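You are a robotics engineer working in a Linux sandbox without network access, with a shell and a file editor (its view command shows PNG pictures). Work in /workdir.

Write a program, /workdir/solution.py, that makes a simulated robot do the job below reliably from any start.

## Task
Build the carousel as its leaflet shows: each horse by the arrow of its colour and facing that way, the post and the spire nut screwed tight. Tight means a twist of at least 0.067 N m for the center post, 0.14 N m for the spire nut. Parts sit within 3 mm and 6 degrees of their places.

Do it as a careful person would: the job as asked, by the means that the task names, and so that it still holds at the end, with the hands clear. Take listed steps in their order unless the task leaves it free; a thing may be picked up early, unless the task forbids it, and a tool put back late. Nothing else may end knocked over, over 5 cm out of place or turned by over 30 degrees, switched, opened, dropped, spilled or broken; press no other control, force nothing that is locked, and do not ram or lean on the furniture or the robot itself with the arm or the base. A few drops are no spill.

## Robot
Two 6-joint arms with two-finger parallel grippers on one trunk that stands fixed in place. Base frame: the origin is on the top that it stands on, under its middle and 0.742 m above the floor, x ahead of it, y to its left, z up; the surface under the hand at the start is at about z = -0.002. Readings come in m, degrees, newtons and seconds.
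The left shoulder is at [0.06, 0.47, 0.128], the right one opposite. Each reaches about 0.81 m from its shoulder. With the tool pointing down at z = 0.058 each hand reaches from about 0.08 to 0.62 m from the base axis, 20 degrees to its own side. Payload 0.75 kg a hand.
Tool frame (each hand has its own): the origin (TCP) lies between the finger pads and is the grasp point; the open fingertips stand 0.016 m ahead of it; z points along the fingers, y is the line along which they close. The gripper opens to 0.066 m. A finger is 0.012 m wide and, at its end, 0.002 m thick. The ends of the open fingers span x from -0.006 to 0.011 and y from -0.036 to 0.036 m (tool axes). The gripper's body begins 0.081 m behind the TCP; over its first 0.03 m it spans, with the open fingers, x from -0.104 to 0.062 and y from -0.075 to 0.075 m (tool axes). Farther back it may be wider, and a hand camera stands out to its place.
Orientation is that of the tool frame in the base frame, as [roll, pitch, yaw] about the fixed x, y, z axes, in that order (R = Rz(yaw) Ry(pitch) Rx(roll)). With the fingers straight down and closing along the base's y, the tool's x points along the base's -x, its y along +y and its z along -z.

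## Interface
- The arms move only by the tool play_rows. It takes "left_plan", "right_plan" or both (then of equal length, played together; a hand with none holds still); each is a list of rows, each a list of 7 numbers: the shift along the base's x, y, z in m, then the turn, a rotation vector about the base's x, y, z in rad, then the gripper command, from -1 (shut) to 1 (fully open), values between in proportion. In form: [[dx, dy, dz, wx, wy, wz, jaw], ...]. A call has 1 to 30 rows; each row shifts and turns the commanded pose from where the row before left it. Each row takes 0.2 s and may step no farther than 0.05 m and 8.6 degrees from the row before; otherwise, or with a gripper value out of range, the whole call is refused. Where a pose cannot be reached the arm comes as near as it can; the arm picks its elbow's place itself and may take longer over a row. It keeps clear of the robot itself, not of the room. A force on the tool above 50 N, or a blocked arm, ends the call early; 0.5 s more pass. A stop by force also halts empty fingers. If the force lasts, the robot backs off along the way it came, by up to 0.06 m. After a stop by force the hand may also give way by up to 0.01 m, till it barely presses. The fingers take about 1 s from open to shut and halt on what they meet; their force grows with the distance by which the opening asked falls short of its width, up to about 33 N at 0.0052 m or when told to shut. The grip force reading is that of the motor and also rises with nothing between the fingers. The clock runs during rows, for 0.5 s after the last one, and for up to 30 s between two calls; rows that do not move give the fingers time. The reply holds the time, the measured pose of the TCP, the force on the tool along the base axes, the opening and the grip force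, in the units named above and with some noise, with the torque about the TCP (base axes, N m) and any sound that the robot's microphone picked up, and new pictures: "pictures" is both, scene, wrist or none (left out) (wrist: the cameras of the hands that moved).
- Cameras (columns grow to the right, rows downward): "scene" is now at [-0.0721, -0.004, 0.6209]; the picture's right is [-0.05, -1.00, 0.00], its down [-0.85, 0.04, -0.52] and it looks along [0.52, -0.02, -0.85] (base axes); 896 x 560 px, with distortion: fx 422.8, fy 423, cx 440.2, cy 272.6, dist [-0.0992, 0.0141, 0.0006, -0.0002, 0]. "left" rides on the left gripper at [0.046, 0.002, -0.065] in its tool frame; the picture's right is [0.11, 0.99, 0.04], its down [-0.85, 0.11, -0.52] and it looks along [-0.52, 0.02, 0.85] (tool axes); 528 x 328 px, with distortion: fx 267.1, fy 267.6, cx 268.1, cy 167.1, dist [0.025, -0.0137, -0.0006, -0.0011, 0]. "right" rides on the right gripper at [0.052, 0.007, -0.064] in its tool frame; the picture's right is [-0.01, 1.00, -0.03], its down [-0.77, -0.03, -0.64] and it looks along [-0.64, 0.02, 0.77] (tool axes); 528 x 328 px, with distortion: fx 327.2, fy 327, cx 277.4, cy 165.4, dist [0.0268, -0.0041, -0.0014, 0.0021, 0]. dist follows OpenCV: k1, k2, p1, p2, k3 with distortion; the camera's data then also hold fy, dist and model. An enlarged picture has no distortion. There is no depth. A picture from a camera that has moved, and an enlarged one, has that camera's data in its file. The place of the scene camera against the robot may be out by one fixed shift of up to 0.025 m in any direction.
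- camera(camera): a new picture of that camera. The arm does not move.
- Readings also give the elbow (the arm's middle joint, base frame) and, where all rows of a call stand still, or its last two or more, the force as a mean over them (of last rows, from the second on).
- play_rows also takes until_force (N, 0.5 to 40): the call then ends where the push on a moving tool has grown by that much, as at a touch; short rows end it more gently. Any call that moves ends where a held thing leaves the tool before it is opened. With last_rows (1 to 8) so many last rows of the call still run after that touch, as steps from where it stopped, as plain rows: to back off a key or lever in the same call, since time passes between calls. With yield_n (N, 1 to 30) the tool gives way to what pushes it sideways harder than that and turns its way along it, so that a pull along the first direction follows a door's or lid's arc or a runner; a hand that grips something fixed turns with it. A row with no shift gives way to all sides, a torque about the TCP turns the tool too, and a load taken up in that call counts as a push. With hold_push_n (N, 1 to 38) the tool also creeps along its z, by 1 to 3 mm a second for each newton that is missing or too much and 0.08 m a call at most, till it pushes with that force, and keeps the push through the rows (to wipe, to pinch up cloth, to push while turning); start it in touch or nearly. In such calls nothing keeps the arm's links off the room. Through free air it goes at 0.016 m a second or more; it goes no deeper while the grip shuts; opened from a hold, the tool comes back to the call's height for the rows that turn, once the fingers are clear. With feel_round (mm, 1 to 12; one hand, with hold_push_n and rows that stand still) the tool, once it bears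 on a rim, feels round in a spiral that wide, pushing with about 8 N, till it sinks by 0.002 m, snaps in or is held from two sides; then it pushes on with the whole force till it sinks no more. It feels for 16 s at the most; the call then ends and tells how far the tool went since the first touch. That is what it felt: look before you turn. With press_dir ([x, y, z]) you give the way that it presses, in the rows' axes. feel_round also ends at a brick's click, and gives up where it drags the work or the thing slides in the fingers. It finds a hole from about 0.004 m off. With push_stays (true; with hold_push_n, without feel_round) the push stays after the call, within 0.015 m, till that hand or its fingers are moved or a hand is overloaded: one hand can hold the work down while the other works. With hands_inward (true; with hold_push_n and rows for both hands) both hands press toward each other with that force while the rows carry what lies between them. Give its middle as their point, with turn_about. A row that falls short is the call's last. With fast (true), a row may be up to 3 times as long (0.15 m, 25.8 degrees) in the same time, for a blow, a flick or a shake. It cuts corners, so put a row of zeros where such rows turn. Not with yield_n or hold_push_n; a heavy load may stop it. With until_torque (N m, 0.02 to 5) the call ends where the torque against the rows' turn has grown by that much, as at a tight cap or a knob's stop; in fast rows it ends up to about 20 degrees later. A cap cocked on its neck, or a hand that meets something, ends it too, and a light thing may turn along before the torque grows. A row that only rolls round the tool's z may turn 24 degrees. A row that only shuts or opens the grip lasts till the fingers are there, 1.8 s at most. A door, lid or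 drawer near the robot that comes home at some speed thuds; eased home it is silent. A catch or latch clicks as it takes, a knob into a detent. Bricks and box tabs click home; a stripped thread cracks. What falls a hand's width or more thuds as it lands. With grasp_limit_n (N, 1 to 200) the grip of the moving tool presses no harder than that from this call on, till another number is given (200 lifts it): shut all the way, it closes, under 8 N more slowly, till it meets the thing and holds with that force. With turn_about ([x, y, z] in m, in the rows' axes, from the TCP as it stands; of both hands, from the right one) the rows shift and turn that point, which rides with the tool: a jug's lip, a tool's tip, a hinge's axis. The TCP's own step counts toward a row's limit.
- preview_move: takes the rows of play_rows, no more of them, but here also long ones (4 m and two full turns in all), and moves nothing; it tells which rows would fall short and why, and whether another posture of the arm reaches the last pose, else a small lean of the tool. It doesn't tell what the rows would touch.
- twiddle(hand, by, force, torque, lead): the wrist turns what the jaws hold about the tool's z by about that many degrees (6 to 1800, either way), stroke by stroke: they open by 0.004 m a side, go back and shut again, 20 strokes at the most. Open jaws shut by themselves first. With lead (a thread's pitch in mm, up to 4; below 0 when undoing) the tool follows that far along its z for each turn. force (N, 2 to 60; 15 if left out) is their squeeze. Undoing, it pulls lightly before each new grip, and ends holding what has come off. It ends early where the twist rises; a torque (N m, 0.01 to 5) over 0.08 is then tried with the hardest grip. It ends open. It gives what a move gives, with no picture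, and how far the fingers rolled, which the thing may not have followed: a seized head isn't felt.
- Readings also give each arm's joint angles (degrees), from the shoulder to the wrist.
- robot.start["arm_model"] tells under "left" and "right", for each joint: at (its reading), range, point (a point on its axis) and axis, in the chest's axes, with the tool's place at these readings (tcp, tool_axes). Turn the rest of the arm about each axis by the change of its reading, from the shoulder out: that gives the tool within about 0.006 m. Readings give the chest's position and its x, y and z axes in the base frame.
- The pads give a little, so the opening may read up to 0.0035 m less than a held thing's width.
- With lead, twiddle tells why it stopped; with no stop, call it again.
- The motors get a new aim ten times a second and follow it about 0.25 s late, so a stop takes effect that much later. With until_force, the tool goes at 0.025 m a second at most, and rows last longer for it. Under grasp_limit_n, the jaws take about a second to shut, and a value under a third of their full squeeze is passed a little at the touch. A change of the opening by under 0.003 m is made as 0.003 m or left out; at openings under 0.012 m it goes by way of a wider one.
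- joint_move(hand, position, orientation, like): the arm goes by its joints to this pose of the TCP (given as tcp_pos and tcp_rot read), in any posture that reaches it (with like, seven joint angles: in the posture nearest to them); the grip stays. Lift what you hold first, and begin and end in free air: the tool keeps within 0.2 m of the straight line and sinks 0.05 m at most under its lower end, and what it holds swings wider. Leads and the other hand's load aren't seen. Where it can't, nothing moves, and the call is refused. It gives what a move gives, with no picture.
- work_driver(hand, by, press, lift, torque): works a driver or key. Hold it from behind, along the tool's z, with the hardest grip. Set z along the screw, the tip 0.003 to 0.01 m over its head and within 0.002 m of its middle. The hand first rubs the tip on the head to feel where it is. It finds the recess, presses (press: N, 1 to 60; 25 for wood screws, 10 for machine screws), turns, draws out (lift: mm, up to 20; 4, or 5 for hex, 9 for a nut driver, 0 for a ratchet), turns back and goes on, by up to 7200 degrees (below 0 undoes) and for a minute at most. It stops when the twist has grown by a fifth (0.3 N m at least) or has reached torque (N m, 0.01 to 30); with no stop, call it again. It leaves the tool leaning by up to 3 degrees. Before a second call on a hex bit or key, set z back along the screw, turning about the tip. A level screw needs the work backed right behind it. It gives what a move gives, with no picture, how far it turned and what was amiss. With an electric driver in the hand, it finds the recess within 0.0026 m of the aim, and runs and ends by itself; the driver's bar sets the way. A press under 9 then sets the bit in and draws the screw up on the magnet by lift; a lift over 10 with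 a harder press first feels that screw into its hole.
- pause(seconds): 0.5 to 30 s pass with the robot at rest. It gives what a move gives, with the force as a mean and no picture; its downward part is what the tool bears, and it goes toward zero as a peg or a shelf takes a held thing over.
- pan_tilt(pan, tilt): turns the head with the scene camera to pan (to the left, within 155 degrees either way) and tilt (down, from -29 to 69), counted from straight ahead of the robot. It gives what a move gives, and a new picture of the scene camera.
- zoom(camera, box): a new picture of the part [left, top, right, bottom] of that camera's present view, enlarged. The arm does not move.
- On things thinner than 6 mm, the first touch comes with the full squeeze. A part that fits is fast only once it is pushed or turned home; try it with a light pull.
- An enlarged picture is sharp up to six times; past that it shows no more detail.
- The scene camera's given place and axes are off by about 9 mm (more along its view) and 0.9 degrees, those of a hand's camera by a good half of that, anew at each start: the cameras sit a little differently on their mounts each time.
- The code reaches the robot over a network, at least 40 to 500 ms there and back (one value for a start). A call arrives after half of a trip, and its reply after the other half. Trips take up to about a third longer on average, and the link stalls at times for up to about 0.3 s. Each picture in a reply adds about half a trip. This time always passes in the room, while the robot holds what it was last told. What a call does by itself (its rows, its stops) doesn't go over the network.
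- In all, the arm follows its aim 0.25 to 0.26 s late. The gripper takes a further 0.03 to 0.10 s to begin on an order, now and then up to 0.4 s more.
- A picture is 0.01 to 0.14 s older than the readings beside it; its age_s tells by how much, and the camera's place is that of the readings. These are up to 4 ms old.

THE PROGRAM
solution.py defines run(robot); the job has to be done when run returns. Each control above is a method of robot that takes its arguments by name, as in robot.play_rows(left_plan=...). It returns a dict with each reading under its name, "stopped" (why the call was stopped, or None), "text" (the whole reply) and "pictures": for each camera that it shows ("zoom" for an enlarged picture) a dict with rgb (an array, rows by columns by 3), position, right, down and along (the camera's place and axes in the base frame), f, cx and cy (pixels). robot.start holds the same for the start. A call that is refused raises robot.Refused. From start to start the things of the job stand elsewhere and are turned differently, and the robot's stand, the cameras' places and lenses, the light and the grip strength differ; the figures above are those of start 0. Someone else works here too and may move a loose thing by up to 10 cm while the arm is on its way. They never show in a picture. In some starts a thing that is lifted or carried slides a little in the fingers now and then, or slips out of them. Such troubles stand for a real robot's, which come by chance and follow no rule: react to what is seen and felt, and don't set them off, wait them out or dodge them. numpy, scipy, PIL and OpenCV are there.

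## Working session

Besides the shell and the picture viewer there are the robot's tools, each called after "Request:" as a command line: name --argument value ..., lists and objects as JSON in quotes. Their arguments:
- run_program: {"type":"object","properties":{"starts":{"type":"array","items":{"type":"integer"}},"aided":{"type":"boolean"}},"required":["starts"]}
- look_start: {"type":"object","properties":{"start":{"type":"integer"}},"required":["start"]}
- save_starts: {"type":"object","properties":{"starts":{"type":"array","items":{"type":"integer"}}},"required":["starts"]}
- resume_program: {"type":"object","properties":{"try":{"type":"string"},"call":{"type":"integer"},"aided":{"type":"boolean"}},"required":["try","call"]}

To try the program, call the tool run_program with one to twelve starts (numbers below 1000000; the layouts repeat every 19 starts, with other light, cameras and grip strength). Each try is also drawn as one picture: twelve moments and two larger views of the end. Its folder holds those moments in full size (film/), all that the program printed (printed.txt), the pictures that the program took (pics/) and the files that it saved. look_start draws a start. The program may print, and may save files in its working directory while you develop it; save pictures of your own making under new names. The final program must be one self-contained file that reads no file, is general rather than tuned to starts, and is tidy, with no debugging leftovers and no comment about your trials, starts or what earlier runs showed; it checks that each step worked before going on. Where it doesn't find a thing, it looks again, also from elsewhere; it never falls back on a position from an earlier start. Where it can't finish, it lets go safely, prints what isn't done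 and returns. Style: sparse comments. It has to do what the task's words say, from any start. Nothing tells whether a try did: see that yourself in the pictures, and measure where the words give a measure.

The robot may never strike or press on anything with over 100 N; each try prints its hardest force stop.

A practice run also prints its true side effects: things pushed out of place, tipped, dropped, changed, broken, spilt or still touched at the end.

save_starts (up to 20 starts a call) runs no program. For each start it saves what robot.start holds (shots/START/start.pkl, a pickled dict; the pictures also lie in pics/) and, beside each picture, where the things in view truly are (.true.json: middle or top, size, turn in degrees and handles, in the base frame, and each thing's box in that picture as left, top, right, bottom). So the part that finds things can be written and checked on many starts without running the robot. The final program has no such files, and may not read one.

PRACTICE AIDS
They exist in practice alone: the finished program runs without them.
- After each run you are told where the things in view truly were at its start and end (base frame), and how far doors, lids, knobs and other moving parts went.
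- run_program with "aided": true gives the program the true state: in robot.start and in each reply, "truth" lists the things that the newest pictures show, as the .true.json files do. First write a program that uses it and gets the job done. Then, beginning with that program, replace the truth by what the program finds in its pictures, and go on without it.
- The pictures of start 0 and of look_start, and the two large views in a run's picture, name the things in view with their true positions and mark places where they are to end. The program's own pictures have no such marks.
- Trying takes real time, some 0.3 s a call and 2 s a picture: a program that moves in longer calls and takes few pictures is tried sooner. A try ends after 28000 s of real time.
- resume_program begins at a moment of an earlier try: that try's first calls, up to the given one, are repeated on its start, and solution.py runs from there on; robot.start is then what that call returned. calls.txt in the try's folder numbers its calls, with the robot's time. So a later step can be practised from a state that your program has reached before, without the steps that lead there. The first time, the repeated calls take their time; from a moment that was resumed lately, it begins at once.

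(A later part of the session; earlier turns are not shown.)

```bash
cd /workdir && wc -l src/*.py e.py sub.py dev.py lg.py && cat mk.sh && cat e.py && cat sub.py
```

```text
   190 src/a_geom.py
    98 src/b_view.py
   118 src/c_shape.py
   164 src/e_fit.py
   186 src/f_arm.py
   161 src/g_room.py
   156 src/h_kit.py
   149 src/i_bench.py
   105 src/j_calib.py
   320 src/k_survey.py
   109 src/l_plan.py
   285 src/m_work.py
   105 src/x_dev.py
     7 e.py
     6 sub.py
    69 dev.py
    21 lg.py
  2249 total
cat src/[a-w]_*.py src/x_dev.py ${@:-e_lib.py e.py} > solution.py && python3 -c "import ast;ast.parse(open(\"solution.py\").read())"
def run(robot):
    j=Job(Counted(robot))
    def f():
        j.retry(j.prepare,tries=2); checkpoint(j,'cal')
        j.survey.refresh([]); compare(j.bench); checkpoint(j,'seen')
        j.go_on()
    guarded(f); print(j.done)
def sub(f,a,b):
    f=f if '.' in f else __import__('glob').glob('/workdir/src/'+f+'_*')[0]
    s=open(f).read(); assert s.count(a)==1,(f,s.count(a),a); open(f,'w').write(s.replace(a,b))
def cut(f,a,z,b):
    f=f if '.' in f else __import__('glob').glob('/workdir/src/'+f+'_*')[0]
    s=open(f).read(); i=s.index(a); j=s.index(z,i+1) if z else len(s); open(f,'w').write(s[:i]+b+s[j:])
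```

```bash
cd /workdir && cat src/a_*.py src/b_*.py src/c_*.py src/e_*.py
```

```text
import itertools

import cv2
import numpy as np
from scipy import ndimage
from scipy.linalg import block_diag
from scipy.optimize import least_squares, linear_sum_assignment
from scipy.sparse.csgraph import dijkstra
from scipy.spatial.transform import Rotation

DEG = np.pi / 180
MM = 1e-3
X, Y, Z = np.eye(3)


class Mishap(Exception):
    """A step didn't go as planned."""


# ---------------------------------------------------------------- geometry

def unit(v):
    v = np.asarray(v, float)
    return v / np.maximum(np.linalg.norm(v, axis=-1, keepdims=True), 1e-12)


def norm(v):
    return np.linalg.norm(v, axis=-1)


def wrap(a):
    return (a + np.pi) % (2 * np.pi) - np.pi


def rot(v):
    return cv2.Rodrigues(np.asarray(v, float))[0]


def rotvec(R):
    return Rotation.from_matrix(R).as_rotvec()


def rz(a):
    c, s = np.cos(a), np.sin(a)
    return np.array([[c, -s, 0], [s, c, 0], [0, 0, 1.]])


def ry(a):
    c, s = np.cos(a), np.sin(a)
    return np.array([[c, 0, s], [0, 1., 0], [-s, 0, c]])


def heading(a):
    return np.array([np.cos(a), np.sin(a), 0.])


def pose(R=None, p=(0, 0, 0)):
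    T = np.eye(4)
    if R is not None:
        T[:3, :3] = R
    T[:3, 3] = p
    return T


def inv(T):
    return pose(T[:3, :3].T, -T[:3, :3].T @ T[:3, 3])


def apply(T, P):
    return np.asarray(P, float) @ T[:3, :3].T + T[:3, 3]


def shifted(T, d):
    return pose(T[:3, :3], T[:3, 3] + d)


def nudged(T, x):
    """T shifted by x[:3] and turned about its own origin by x[3:6]."""
    return pose(rot(x[3:6]) @ T[:3, :3], T[:3, 3] + x[:3])


def offset(A, B):
    """The nudge that takes A to B."""
    return np.r_[B[:3, 3] - A[:3, 3], rotvec(B[:3, :3] @ A[:3, :3].T)]


def turned(T, v, about):
    R = rot(v)
    return pose(R, about - R @ about) @ T


def spin(T, about, turns):
    return [turned(T, a * Z, about) for a in turns]


def swing(a, b):
    """The shortest turn, as a rotation vector, from direction a to direction b."""
    c = np.cross(a, b)
    return unit(c) * np.arctan2(norm(c), np.dot(a, b))


def between(a, b, count):
    return [a + (b - a) * t for t in np.arange(1, count + 1) / count]


def yaw_of(T):
    return np.arctan2(T[1, 0], T[0, 0])


def tilt_of(T):
    return np.arccos(np.clip(T[2, 2], -1, 1))


# ---------------------------------------------------------------- kinematics

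class Kinematics:
    """A six-joint arm with a spherical wrist, measured from the robot's own arm model."""
    JOINTS = [0, 1, 3, 4, 5, 6]

    def __init__(self, start, side):
        model = start["arm_model"][side]
        points = np.array(model["point"]) + [0, 0, round(start["chest position"][2], 3)]
        mirror = np.sign(model["axis"][0][2])
        self.signs = np.array([mirror, 1, 1, mirror, 1, mirror])
        self.limits = np.array(model["range"])[self.JOINTS] * DEG
        self.shoulder = points[1]
        self.upper = norm(points[3] - points[1])
        self.bend = swing(Z, points[3] - points[1]) @ model["axis"][1] - model["at"][1] * DEG
        self.fore = norm(points[5] - points[3])
        self.hand = norm(np.subtract(model["tcp"], model["point"][5]))

    def chain(self, q):
        """Elbow, wrist and tool pose."""
        R = rz(q[0])
        elbow = self.shoulder + R @ ry(q[1] + self.bend)[:, 2] * self.upper
        R = R @ ry(q[1] + q[2])
        wrist = elbow + R[:, 2] * self.fore
        R = R @ rz(q[3]) @ ry(q[4]) @ rz(q[5])
        return elbow, wrist, pose(R, wrist + R[:, 2] * self.hand)

    def fk(self, q):
        return self.chain(q)[2]

    def jacobian(self, q, point):
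        """How a point of the hand shifts and turns with each joint."""
        elbow, wrist, T = self.chain(q)
        across, fore = heading(q[0] + np.pi / 2), unit(wrist - elbow)
        axes = np.array([Z, across, across, fore, rot(q[3] * fore) @ across, T[:3, 2]])
        levers = apply(T, point) - [self.shoulder, self.shoulder, elbow, wrist, wrist, wrist]
        return np.c_[np.cross(axes, levers), axes].T

    def weight(self, q):
        """The torque of the arm's own weight on each joint, roughly."""
        elbow, wrist, T = self.chain(q)
        out, across = heading(q[0]), heading(q[0] + np.pi / 2)
        hand = .78 * T[:3, 2] - .08 * T[:3, 0]
        fore = hand + 11.9 * (wrist - elbow)
        upper = fore + 20.7 * (elbow - self.shoulder)
        a, b = hand @ out, hand @ across
        return np.array([0, upper @ out, fore @ out, -b * np.sin(q[1] + q[2]),
                         a * np.cos(q[3]) + b * np.sin(q[3]) * np.cos(q[1] + q[2]), .08 * T[2, 1]])

    def ik(self, T):
        """Joint angles for a tool pose, with the elbow up and the wrist bent forward, or None."""
        w = T[:3, 3] - T[:3, 2] * self.hand - self.shoulder
        d = norm(w)
        c = (d * d - self.upper ** 2 - self.fore ** 2) / (2 * self.upper * self.fore)
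        if not -1 < c < 1:
            return None
        fold = np.arccos(c)
        lean = np.arccos(w[2] / d) - np.arctan2(self.fore * np.sin(fold), self.upper + self.fore * c)
        q0, q1, q2 = np.arctan2(w[1], w[0]), lean - self.bend, fold + self.bend
        M = (rz(q0) @ ry(q1 + q2)).T @ T[:3, :3]
        return np.array([q0, q1, q2, np.arctan2(M[1, 2], M[0, 2]), tilt_of(M), np.arctan2(M[2, 1], -M[2, 0])])

    def joints(self, reply, side):
        """Joint angles from a reply, refined by its finer readings of the tool and the elbow."""
        q0 = np.array(reply[side + "_joint angles"])[self.JOINTS] * DEG * self.signs
        R = Rotation.from_euler("xyz", reply[side + "_tcp_rot"], degrees=True).as_matrix()
        T = pose(R, reply[side + "_tcp_pos"])

        def misfit(q):
            elbow, _, tool = self.chain(q)
            d = offset(T, tool)
            return np.r_[(q - q0) / (.03 * DEG), d[:3] / 5e-5, d[3:] / (.03 * DEG),
                         (elbow - reply[side + "_elbow"]) / 5e-5]

        r = misfit(q0)
        J = np.array([(misfit(q0 + 1e-5 * e) - r) / 1e-5 for e in np.eye(6)]).T
        return q0 - np.linalg.lstsq(J, r, rcond=None)[0]


# ---------------------------------------------------------------- pictures

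class View:
    """A picture with its lens and the pose T of its camera (x right, y down, z along)."""
    slack = np.eye(3) * (.05 * MM) ** 2  # covariance of the camera's place

    def __init__(self, picture):
        self.rgb = np.ascontiguousarray(picture["rgb"])
        self.size = np.array(self.rgb.shape[1::-1])
        self.f = np.array([picture["f"], picture.get("fy", picture["f"])])
        self.c = np.array([picture["cx"], picture["cy"]]) - .5
        self.dist = np.array(picture.get("dist", np.zeros(5)), float)
        u, _, vt = np.linalg.svd(np.column_stack([picture[k] for k in ("right", "down", "along")]))
        self.told = pose(u @ vt, picture["position"])
        self.T = self.told

    @property
    def eye(self):
        return self.T[:3, 3]

    def loosen(self, across, along=1.5 * MM):
        ray = self.rays(self.size / 2)
        self.slack = self.slack + np.eye(3) * across ** 2 + np.outer(ray, ray) * along ** 2
        return self

    def shrink(self, factor):
        size = np.round(self.size / max(factor, 1)).astype(int)
        self.rgb = cv2.resize(self.rgb, size, interpolation=cv2.INTER_AREA)
        self.f, self.c, self.size = self.f * size / self.size, (self.c + .5) * size / self.size - .5, size

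    def project(self, P, T=None):
        P = apply(inv(self.T if T is None else T), P)
        xy = P[..., :2] / np.maximum(P[..., 2:], 1e-3)
        if self.dist.any():
            k1, k2, p1, p2, k3 = self.dist
            x, y = xy[..., 0], xy[..., 1]
            r = np.minimum(x * x + y * y, 2.5)
            g = 1 + r * (k1 + r * (k2 + r * k3))
            xy = np.stack([x * g + 2 * p1 * x * y + p2 * (r + 2 * x * x),
                           y * g + 2 * p2 * x * y + p1 * (r + 2 * y * y)], -1)
        return xy * self.f + self.c

    def rays(self, px):
        px = np.asarray(px, float)
        xy = ((px - self.c) / self.f).reshape(-1, 1, 2)
        if self.dist.any():
            xy = cv2.undistortPointsIter(xy, np.eye(3), self.dist, None, None, (3, 30, 1e-7))
        return unit(np.c_[xy[:, 0], np.ones(len(xy))] @ self.T[:3, :3].T).reshape(px.shape[:-1] + (3,))

    def on_level(self, px, z):
        d = self.rays(px)
        return self.eye + d * ((z - self.eye[2]) / np.minimum(d[..., 2], -1e-3))[..., None]

    def inside(self, px, margin=0):
        return np.all((px >= margin) & (px <= self.size - 1 - margin), -1)

    def sample(self, px, image=None):
        image = self.rgb if image is None else image
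        px = np.asarray(px, np.float32)
        flat = px.reshape(-1, 2)
        grid = np.resize(flat, (-(-len(flat) // 256), 256, 2))
        out = cv2.remap(image, grid, None, cv2.INTER_LINEAR, borderMode=cv2.BORDER_REPLICATE)
        return out.reshape(-1, *image.shape[2:])[:len(flat)].reshape(px.shape[:-1] + image.shape[2:]).astype(np.float32)


class Camera:
    def __init__(self, robot, name, arm=None):
        self.robot, self.name, self.arm = robot, name, arm
        self.lens = View(robot.start["pictures"][name])
        self.fix = np.eye(4)

    @property
    def T(self):
        return self.arm.T @ self.arm.mount if self.arm else self.lens.told @ self.fix

    def covers(self, P, margin=0):
        return (apply(inv(self.T), P)[..., 2] > .02) & self.lens.inside(self.lens.project(P, self.T), margin)

    def shot(self, points=None, margin=0):
        """A new picture, enlarged to the points and a margin round them if there are any."""
        zoom = 1
        if points is not None:
            T, size = self.T, self.lens.size
            px = self.lens.project(np.reshape(points, (-1, 1, 3)) + margin * np.vstack([T[:3, :2].T, -T[:3, :2].T]), T)
            low, high = np.clip([px.min((0, 1)), px.max((0, 1))], 0, size)
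            zoom = min(*size / (high - low + 1), 6)
        if zoom < 1.15:
            reply = self.robot.camera(camera=self.name)
        else:
            low = np.clip((low + high - size / zoom) / 2, 0, size - size / zoom)
            reply = self.robot.zoom(camera=self.name, box=[int(v) for v in (*low, *low + size / zoom)])
        view = View(*reply["pictures"].values())
        view.T, view.camera = self.T, self
        if points is not None:  # finer detail, such as threads, isn't in the shapes
            view.shrink(view.f[0] * .27 * MM / norm(np.reshape(points, (-1, 3)).mean(0) - view.eye))
        return view


# ---------------------------------------------------------------- shapes and their edges

class Lathe:
    """A solid of revolution. The profile (radius, height) runs from below, round the outside, to the top."""

    def __init__(self, profile, step=2., rings=None, lines=(), rough=.15):
        self.profile = np.array(profile, float)
        self.step, self.rough = step, rough
        self.rings = range(1, len(profile) - 1) if rings is None else rings
        self.lines = lines
        self.T = np.eye(4)
        d = np.diff(self.profile, axis=0)
        self.normals = unit(np.c_[d[:, 1], -d[:, 0]])

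    def edges(self, eye):
        circles = [(*self.profile[i], self.normals[max(i - 1, 0):i + 1]) for i in self.rings]
        for r, z, normals in circles + [(r, z, [(1, 0)]) for r, z in self.lines]:
            a = np.linspace(0, 2 * np.pi, int(np.clip(2 * np.pi * r / self.step, 20, 90)), endpoint=False)
            out = np.c_[np.cos(a), np.sin(a), 0 * a]
            P = r * out + z * Z
            facing = np.max([np.sum((n[0] * out + n[1] * Z) * unit(eye - P), 1) for n in normals], 0) > .03
            yield P[facing], np.cross(Z, out)[facing]
        for a, b, n in zip(self.profile, self.profile[1:], self.normals):
            c = (n[0] * a[0] - n[1] * (eye[2] - a[1])) / (n[0] * norm(eye[:2]) + 1e-9)
            if n[0] > .05 and abs(c) < .95 and norm(b - a) > 1.5:
                count = int(np.clip(norm(b - a) / self.step, 3, 30))
                rs, zs = (a + np.outer((np.arange(count) + .5) / count, b - a)).T
                for sign in (-1, 1):
                    out = heading(np.arctan2(eye[1], eye[0]) + sign * np.arccos(c))
                    P = np.outer(rs, out) + np.outer(zs, Z)
                    yield P, np.tile(unit(P[-1] - P[0]), (count, 1))

    def depth(self, P):
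        """Roughly how deep the points lie inside; below zero outside."""
        best = np.full(P.shape[:-1], -1e3)
        r, z = np.hypot(P[..., 0], P[..., 1]), P[..., 2]
        for a, b, n in zip(self.profile, self.profile[1:], self.normals):
            if n[0] > .05:
                side = (a[0] - r) * n[0] + (a[1] - z) * n[1]
                best = np.maximum(best, np.minimum(side, np.minimum(z - a[1], b[1] - z) + .1))
        return best


class Block:
    def __init__(self, low, high, step=2., rough=.2):
        self.mid, self.half = np.add(low, high) / 2, np.subtract(high, low) / 2
        self.step, self.rough = step, rough
        self.T = np.eye(4)

    def edges(self, eye):
        for i, a, b in itertools.product(range(3), (-1, 1), (-1, 1)):
            u, v, w = np.roll(np.eye(3), -i, 0)
            mid = self.mid + (a * v + b * w) * self.half
            count = int(2 * self.half[i] / self.step)
            if count > 1 and max(a * v @ unit(eye - mid), b * w @ unit(eye - mid)) > .05:
                t = (2 * np.arange(count) + 1) / count - 1
                yield mid + np.outer(t * self.half[i], u), np.tile(u, (count, 1))

    def depth(self, P):
        return np.min(self.half - np.abs(P - self.mid), -1)


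class Outline:
    """A flat figure on a top face."""
    depth = None
    rough = .15

    def __init__(self, corners, step=2.):
        self.corners = np.c_[corners, np.zeros(len(corners))]
        self.step = step
        self.T = np.eye(4)

    def edges(self, eye):
        for a, b in zip(self.corners, np.roll(self.corners, -1, 0)):
            count = max(1, int(norm(b - a) / self.step))
            if eye[2] > 0:
                yield a + np.outer((np.arange(count) + 1) / (count + 1), b - a), np.tile(unit(b - a), (count, 1))


def placed(piece, T):
    twin = object.__new__(type(piece))
    twin.__dict__.update(piece.__dict__, T=T @ piece.T)
    return twin


def limb(a, b, radii, y=0, rings=(), rough=.6):
    """A round piece from a to b, both given as (x, z)."""
    a, b = np.array([a[0], y, a[1]]), np.array([b[0], y, b[1]])
    profile = [(0, 0), *zip(radii, np.linspace(0, norm(b - a), len(radii))), (0, norm(b - a))]
    return placed(Lathe(profile, 2., rings, rough=rough), pose(rot(swing(Z, b - a)), a))


class Shape:
    """Pieces in the kit's nominal millimetres, each true to its 'rough'. Shape.mm is such a millimetre in metres."""
    mm = MM

    def __init__(self, *pieces):
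        self.pieces = pieces

    def depth(self, T, P):
        local = apply(inv(T), P) / self.mm
        return self.mm * np.max([p.depth(apply(inv(p.T), local)) for p in self.pieces if p.depth]
                                or [np.full(P.shape[:-1], -1e3)], 0)

    def hides(self, T, P, eye):
        steps = np.r_[.7, 1.5, 2.5, np.arange(4, 30, 2.), np.arange(30, 200, 4.)] * MM
        return self.depth(T, P[:, None] + steps[:, None] * unit(eye - P)[:, None]).max(1) > .15 * MM

    def edges(self, T, eye):
        """Visible edge points, their tangents and their roughness, in the shape's own frame."""
        local = apply(inv(T), eye) / self.mm
        found = [(apply(p.T, P), D @ p.T[:3, :3].T, np.full(len(P), p.rough))
                 for p in self.pieces for P, D in p.edges(apply(inv(p.T), local))]
        P, D, rough = (np.concatenate(a) for a in zip(*found))
        seen = ~self.hides(np.eye(4), P * self.mm, local * self.mm)
        return P[seen] * self.mm, D[seen], rough[seen] * self.mm


# ---------------------------------------------------------------- fitting shapes to pictures

class Sight:
    """The edges of one shape as one view should show them."""

    def __init__(self, shape, T, view, hidden=None):
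        self.view = view
        P, D, rough = shape.edges(T, view.eye)
        keep = view.inside(view.project(apply(T, P)), 3) & (apply(inv(view.T) @ T, P)[:, 2] > .02)
        if hidden and keep.any():
            keep[keep] = ~hidden(apply(T, P[keep]), view)
        keep &= keep.sum() > min(.1 * len(P), 15)
        self.P, self.D, self.rough = P[keep], D[keep], rough[keep]
        self.px_per_m = view.f[0] / max(norm(apply(T, P.mean(0)) - view.eye), .02) if len(P) else 1.

    def lay(self, T):
        px = self.view.project(apply(T, self.P))
        along = unit(self.view.project(apply(T, self.P + 1e-4 * self.D)) - px)
        return px, along[:, ::-1] * [1, -1]

    def probe(self, T, reach):
        """Collect the picture's edges that cross each point's normal within reach pixels."""
        self.px, self.n = self.lay(T)
        t = np.arange(-np.ceil(reach) - 1, np.ceil(reach) + 1.1, .5)
        e = edge_strength(self.view.sample(self.px[:, None] + t[:, None] * self.n[:, None], gradients(self.view)),
                          self.n[:, None])
        a, b, c = e[:, :-2], e[:, 1:-1], e[:, 2:]
        peak = (b > a) & (b >= c) & (b > .4 * ndimage.maximum_filter1d(b, 13, axis=1))
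        best = np.argsort(-b * peak, 1)[:, :4]
        place = t[1:-1] + .25 * (a - c) / np.minimum(a - 2 * b + c, -1e-9) * peak
        self.at = np.take_along_axis(place, best, 1)
        self.clear = np.take_along_axis(clearness(b) * peak, best, 1)

    def pull(self, T, sigma):
        """Each point's distance to its likely edge, the weight of that, and its change with a nudge of T."""
        W = apply(T, self.P)
        px = self.view.project(W)
        r = self.at - np.sum((px - self.px) * self.n, 1)[:, None]
        w = self.clear * np.exp(-.5 * (r / sigma) ** 2)
        total = w.sum(1) + 1e-9
        g = np.stack([np.sum((self.view.project(W + 1e-5 * e) - px) * self.n, 1) / 1e-5 for e in np.eye(3)], 1)
        return (w * r).sum(1) / total, np.minimum(total, 1), np.c_[g, np.cross(W - T[:3, 3], g)]


def gradients(view, shrink=1):
    """The colour structure tensor of a view, in units of its grain."""
    cache = view.__dict__.setdefault("tensors", {})
    if shrink not in cache:
        image = np.sqrt(view.rgb.astype(np.float32) + 8)
        if shrink > 1:
            image = cv2.resize(image, None, fx=1 / shrink, fy=1 / shrink, interpolation=cv2.INTER_AREA)
        image = cv2.GaussianBlur(image, (0, 0), .7)
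        image = 2 * image - image.mean(2, keepdims=True)
        gx, gy = cv2.Scharr(image, -1, 1, 0) / 32, cv2.Scharr(image, -1, 0, 1) / 32
        tensor = np.dstack([(gx * gx).sum(2), (gx * gy).sum(2), (gy * gy).sum(2)])
        cache[shrink] = tensor / np.float32(np.median(tensor[..., 0] + tensor[..., 2]) + .03 ** 2)
    return cache[shrink]


def edge_strength(tensor, n):
    x, y = n[..., 0], n[..., 1]
    across = tensor[..., 0] * x * x + 2 * tensor[..., 1] * x * y + tensor[..., 2] * y * y
    return np.sqrt(np.maximum(across - 2.5 * (tensor[..., 0] + tensor[..., 2] - across), 0))


def clearness(strength):
    return strength ** 3 / (strength ** 3 + 2.5 ** 3)


def edge_maps(view, shrink):
    """For twelve directions, how clearly an edge of that direction runs near each pixel."""
    cache = view.__dict__.setdefault("maps", {})
    if shrink not in cache:
        maps = []
        for i in range(12):
            e = edge_strength(gradients(view, shrink), heading(i * np.pi / 12).astype(np.float32))
            e = cv2.GaussianBlur(clearness(e / 1.5), (0, 0), 1)
            maps.append(e - .7 * cv2.GaussianBlur(e, (0, 0), 5))
        cache[shrink] = np.array(maps)
    return cache[shrink]


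def slide(sight, T, reach, shrink):
    """Scores of the shape's outline shifted over the picture by up to reach shrunk pixels."""
    maps = edge_maps(sight.view, shrink)
    px, n = sight.lay(T)
    bins = np.round(np.arctan2(n[:, 1], n[:, 0]) * 12 / np.pi).astype(int) % 12
    score = np.zeros((2 * reach + 1,) * 2, np.float32)
    for (x, y), k in zip(np.round((px + .5) / shrink - .5).astype(int) - reach, bins):
        part = maps[k, max(y, 0):max(y + 2 * reach + 1, 0), max(x, 0):max(x + 2 * reach + 1, 0)]
        score[max(-y, 0):, max(-x, 0):][:part.shape[0], :part.shape[1]] += part
    return score / max(len(px), 1)


def stiffness(shift, turn, axes=np.eye(3)):
    """Inverse covariance of a nudge from its standard deviations along the given axes."""
    A = np.kron(np.eye(2), axes)
    return A @ np.diag(np.r_[np.ones(3) * shift, np.ones(3) * turn] ** -2.) @ A.T


class Fit:
    """The pose of a shape that suits its edges in the views, and a prior belief, best.

    Each view may be out of place as its slack allows; shifts tells by how much the shape seems moved in it."""

    def __init__(self, shape, T, views, prior, reach=2 * MM, hidden=None, start=None):
        self.T = T if start is None else start
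        self.shifts = np.zeros((len(views), 3))
        belief = block_diag(prior, *[np.linalg.inv(v.slack) for v in views])
        for stages in ((1, .5), (.2, 0)):
            self.sights = [Sight(shape, shifted(self.T, d), v, hidden) for v, d in zip(views, self.shifts)]
            used = [(i, s) for i, s in enumerate(self.sights) if len(s.P) > 5]
            for stage in stages:
                for i, s in used:
                    s.wide = np.maximum(np.maximum(stage * reach / 2, s.rough) * s.px_per_m, 1.2)
                    s.probe(shifted(self.T, self.shifts[i]), 2.5 * s.wide.max())
                for k in (1, 1, .8, .7, .7):
                    H, g = belief.copy(), belief @ np.r_[offset(self.T, T), -self.shifts.ravel()]
                    for i, s in used:
                        r, s.weight, J = s.pull(shifted(self.T, self.shifts[i]), k * s.wide[:, None])
                        J, columns = np.c_[J, J[:, :3]], np.r_[0:6, 6 + 3 * i:9 + 3 * i]
                        W = s.weight / (1 + (s.rough * s.px_per_m) ** 2 + (k * s.wide) ** 2)
                        H[np.ix_(columns, columns)] += J.T @ (J * W[:, None])
                        g[columns] += J.T @ (W * r)
                    step = np.linalg.solve(H, g)
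                    self.T, self.shifts = nudged(self.T, step), self.shifts + step[6:].reshape(-1, 3)
        self.spread = np.linalg.inv(H)[:6, :6]
        self.slacks = [np.linalg.inv(H[i:i + 3, i:i + 3]) for i in range(6, len(H), 3)]
        self.supports = np.array([s.weight.sum() if len(s.P) > 5 else 0. for s in self.sights])
        self.shares = self.supports / [max(len(s.P), 1) for s in self.sights]
        self.support = self.supports.sum()
        self.count = sum(len(s.P) for s in self.sights)
        self.share = self.support / max(self.count, 1)
        d = offset(T, self.T)
        self.strain = d @ prior @ d

    def doubt(self, point=(0, 0, 0)):
        """Standard deviations of a point of the shape along the world's axes."""
        J = np.c_[np.eye(3), np.cross(np.eye(3), self.T[:3, :3] @ point).T]
        return np.sqrt(np.diag(J @ self.spread @ J.T))


def seek(shape, T, view, prior, reach, grain, variants=None, hidden=None, tries=3):
    """Search one view for the shape within reach of T, with edges blurred to grain, and fit the best finds."""
    finds = []
    for V in variants or [T]:
        sight = Sight(shape, V, view, hidden)
        if len(sight.P) > 10:
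            shrink = int(np.clip(round(grain * view.f[0] / norm(T[:3, 3] - view.eye)), 1, 8))
            cells = int(reach * sight.px_per_m / shrink) + 1
            score = slide(sight, V, cells, shrink)
            middle = apply(V, sight.P.mean(0))
            peaks = np.argwhere(score == ndimage.maximum_filter(score, 7))
            for y, x in sorted(peaks, key=lambda p: -score[tuple(p)])[:tries]:
                ray = view.rays(view.project(middle) + (np.array([x, y]) - cells) * shrink)
                across = (np.eye(3) - np.outer(ray, ray)) / (.1 * MM) ** 2
                step = np.linalg.solve(across + prior[:3, :3], across @ (view.eye - middle))
                finds.append((score[y, x], shifted(V, step)))
    finds.sort(key=lambda f: -f[0])
    starts = [V for score, V in finds[:tries] if score >= .7 * finds[0][0]] or [T]
    fits = [Fit(shape, T, [view], prior, 3 * grain, hidden, V) for V in starts]
    return max(fits, key=lambda f: f.share * f.support - .1 * f.strain)
```

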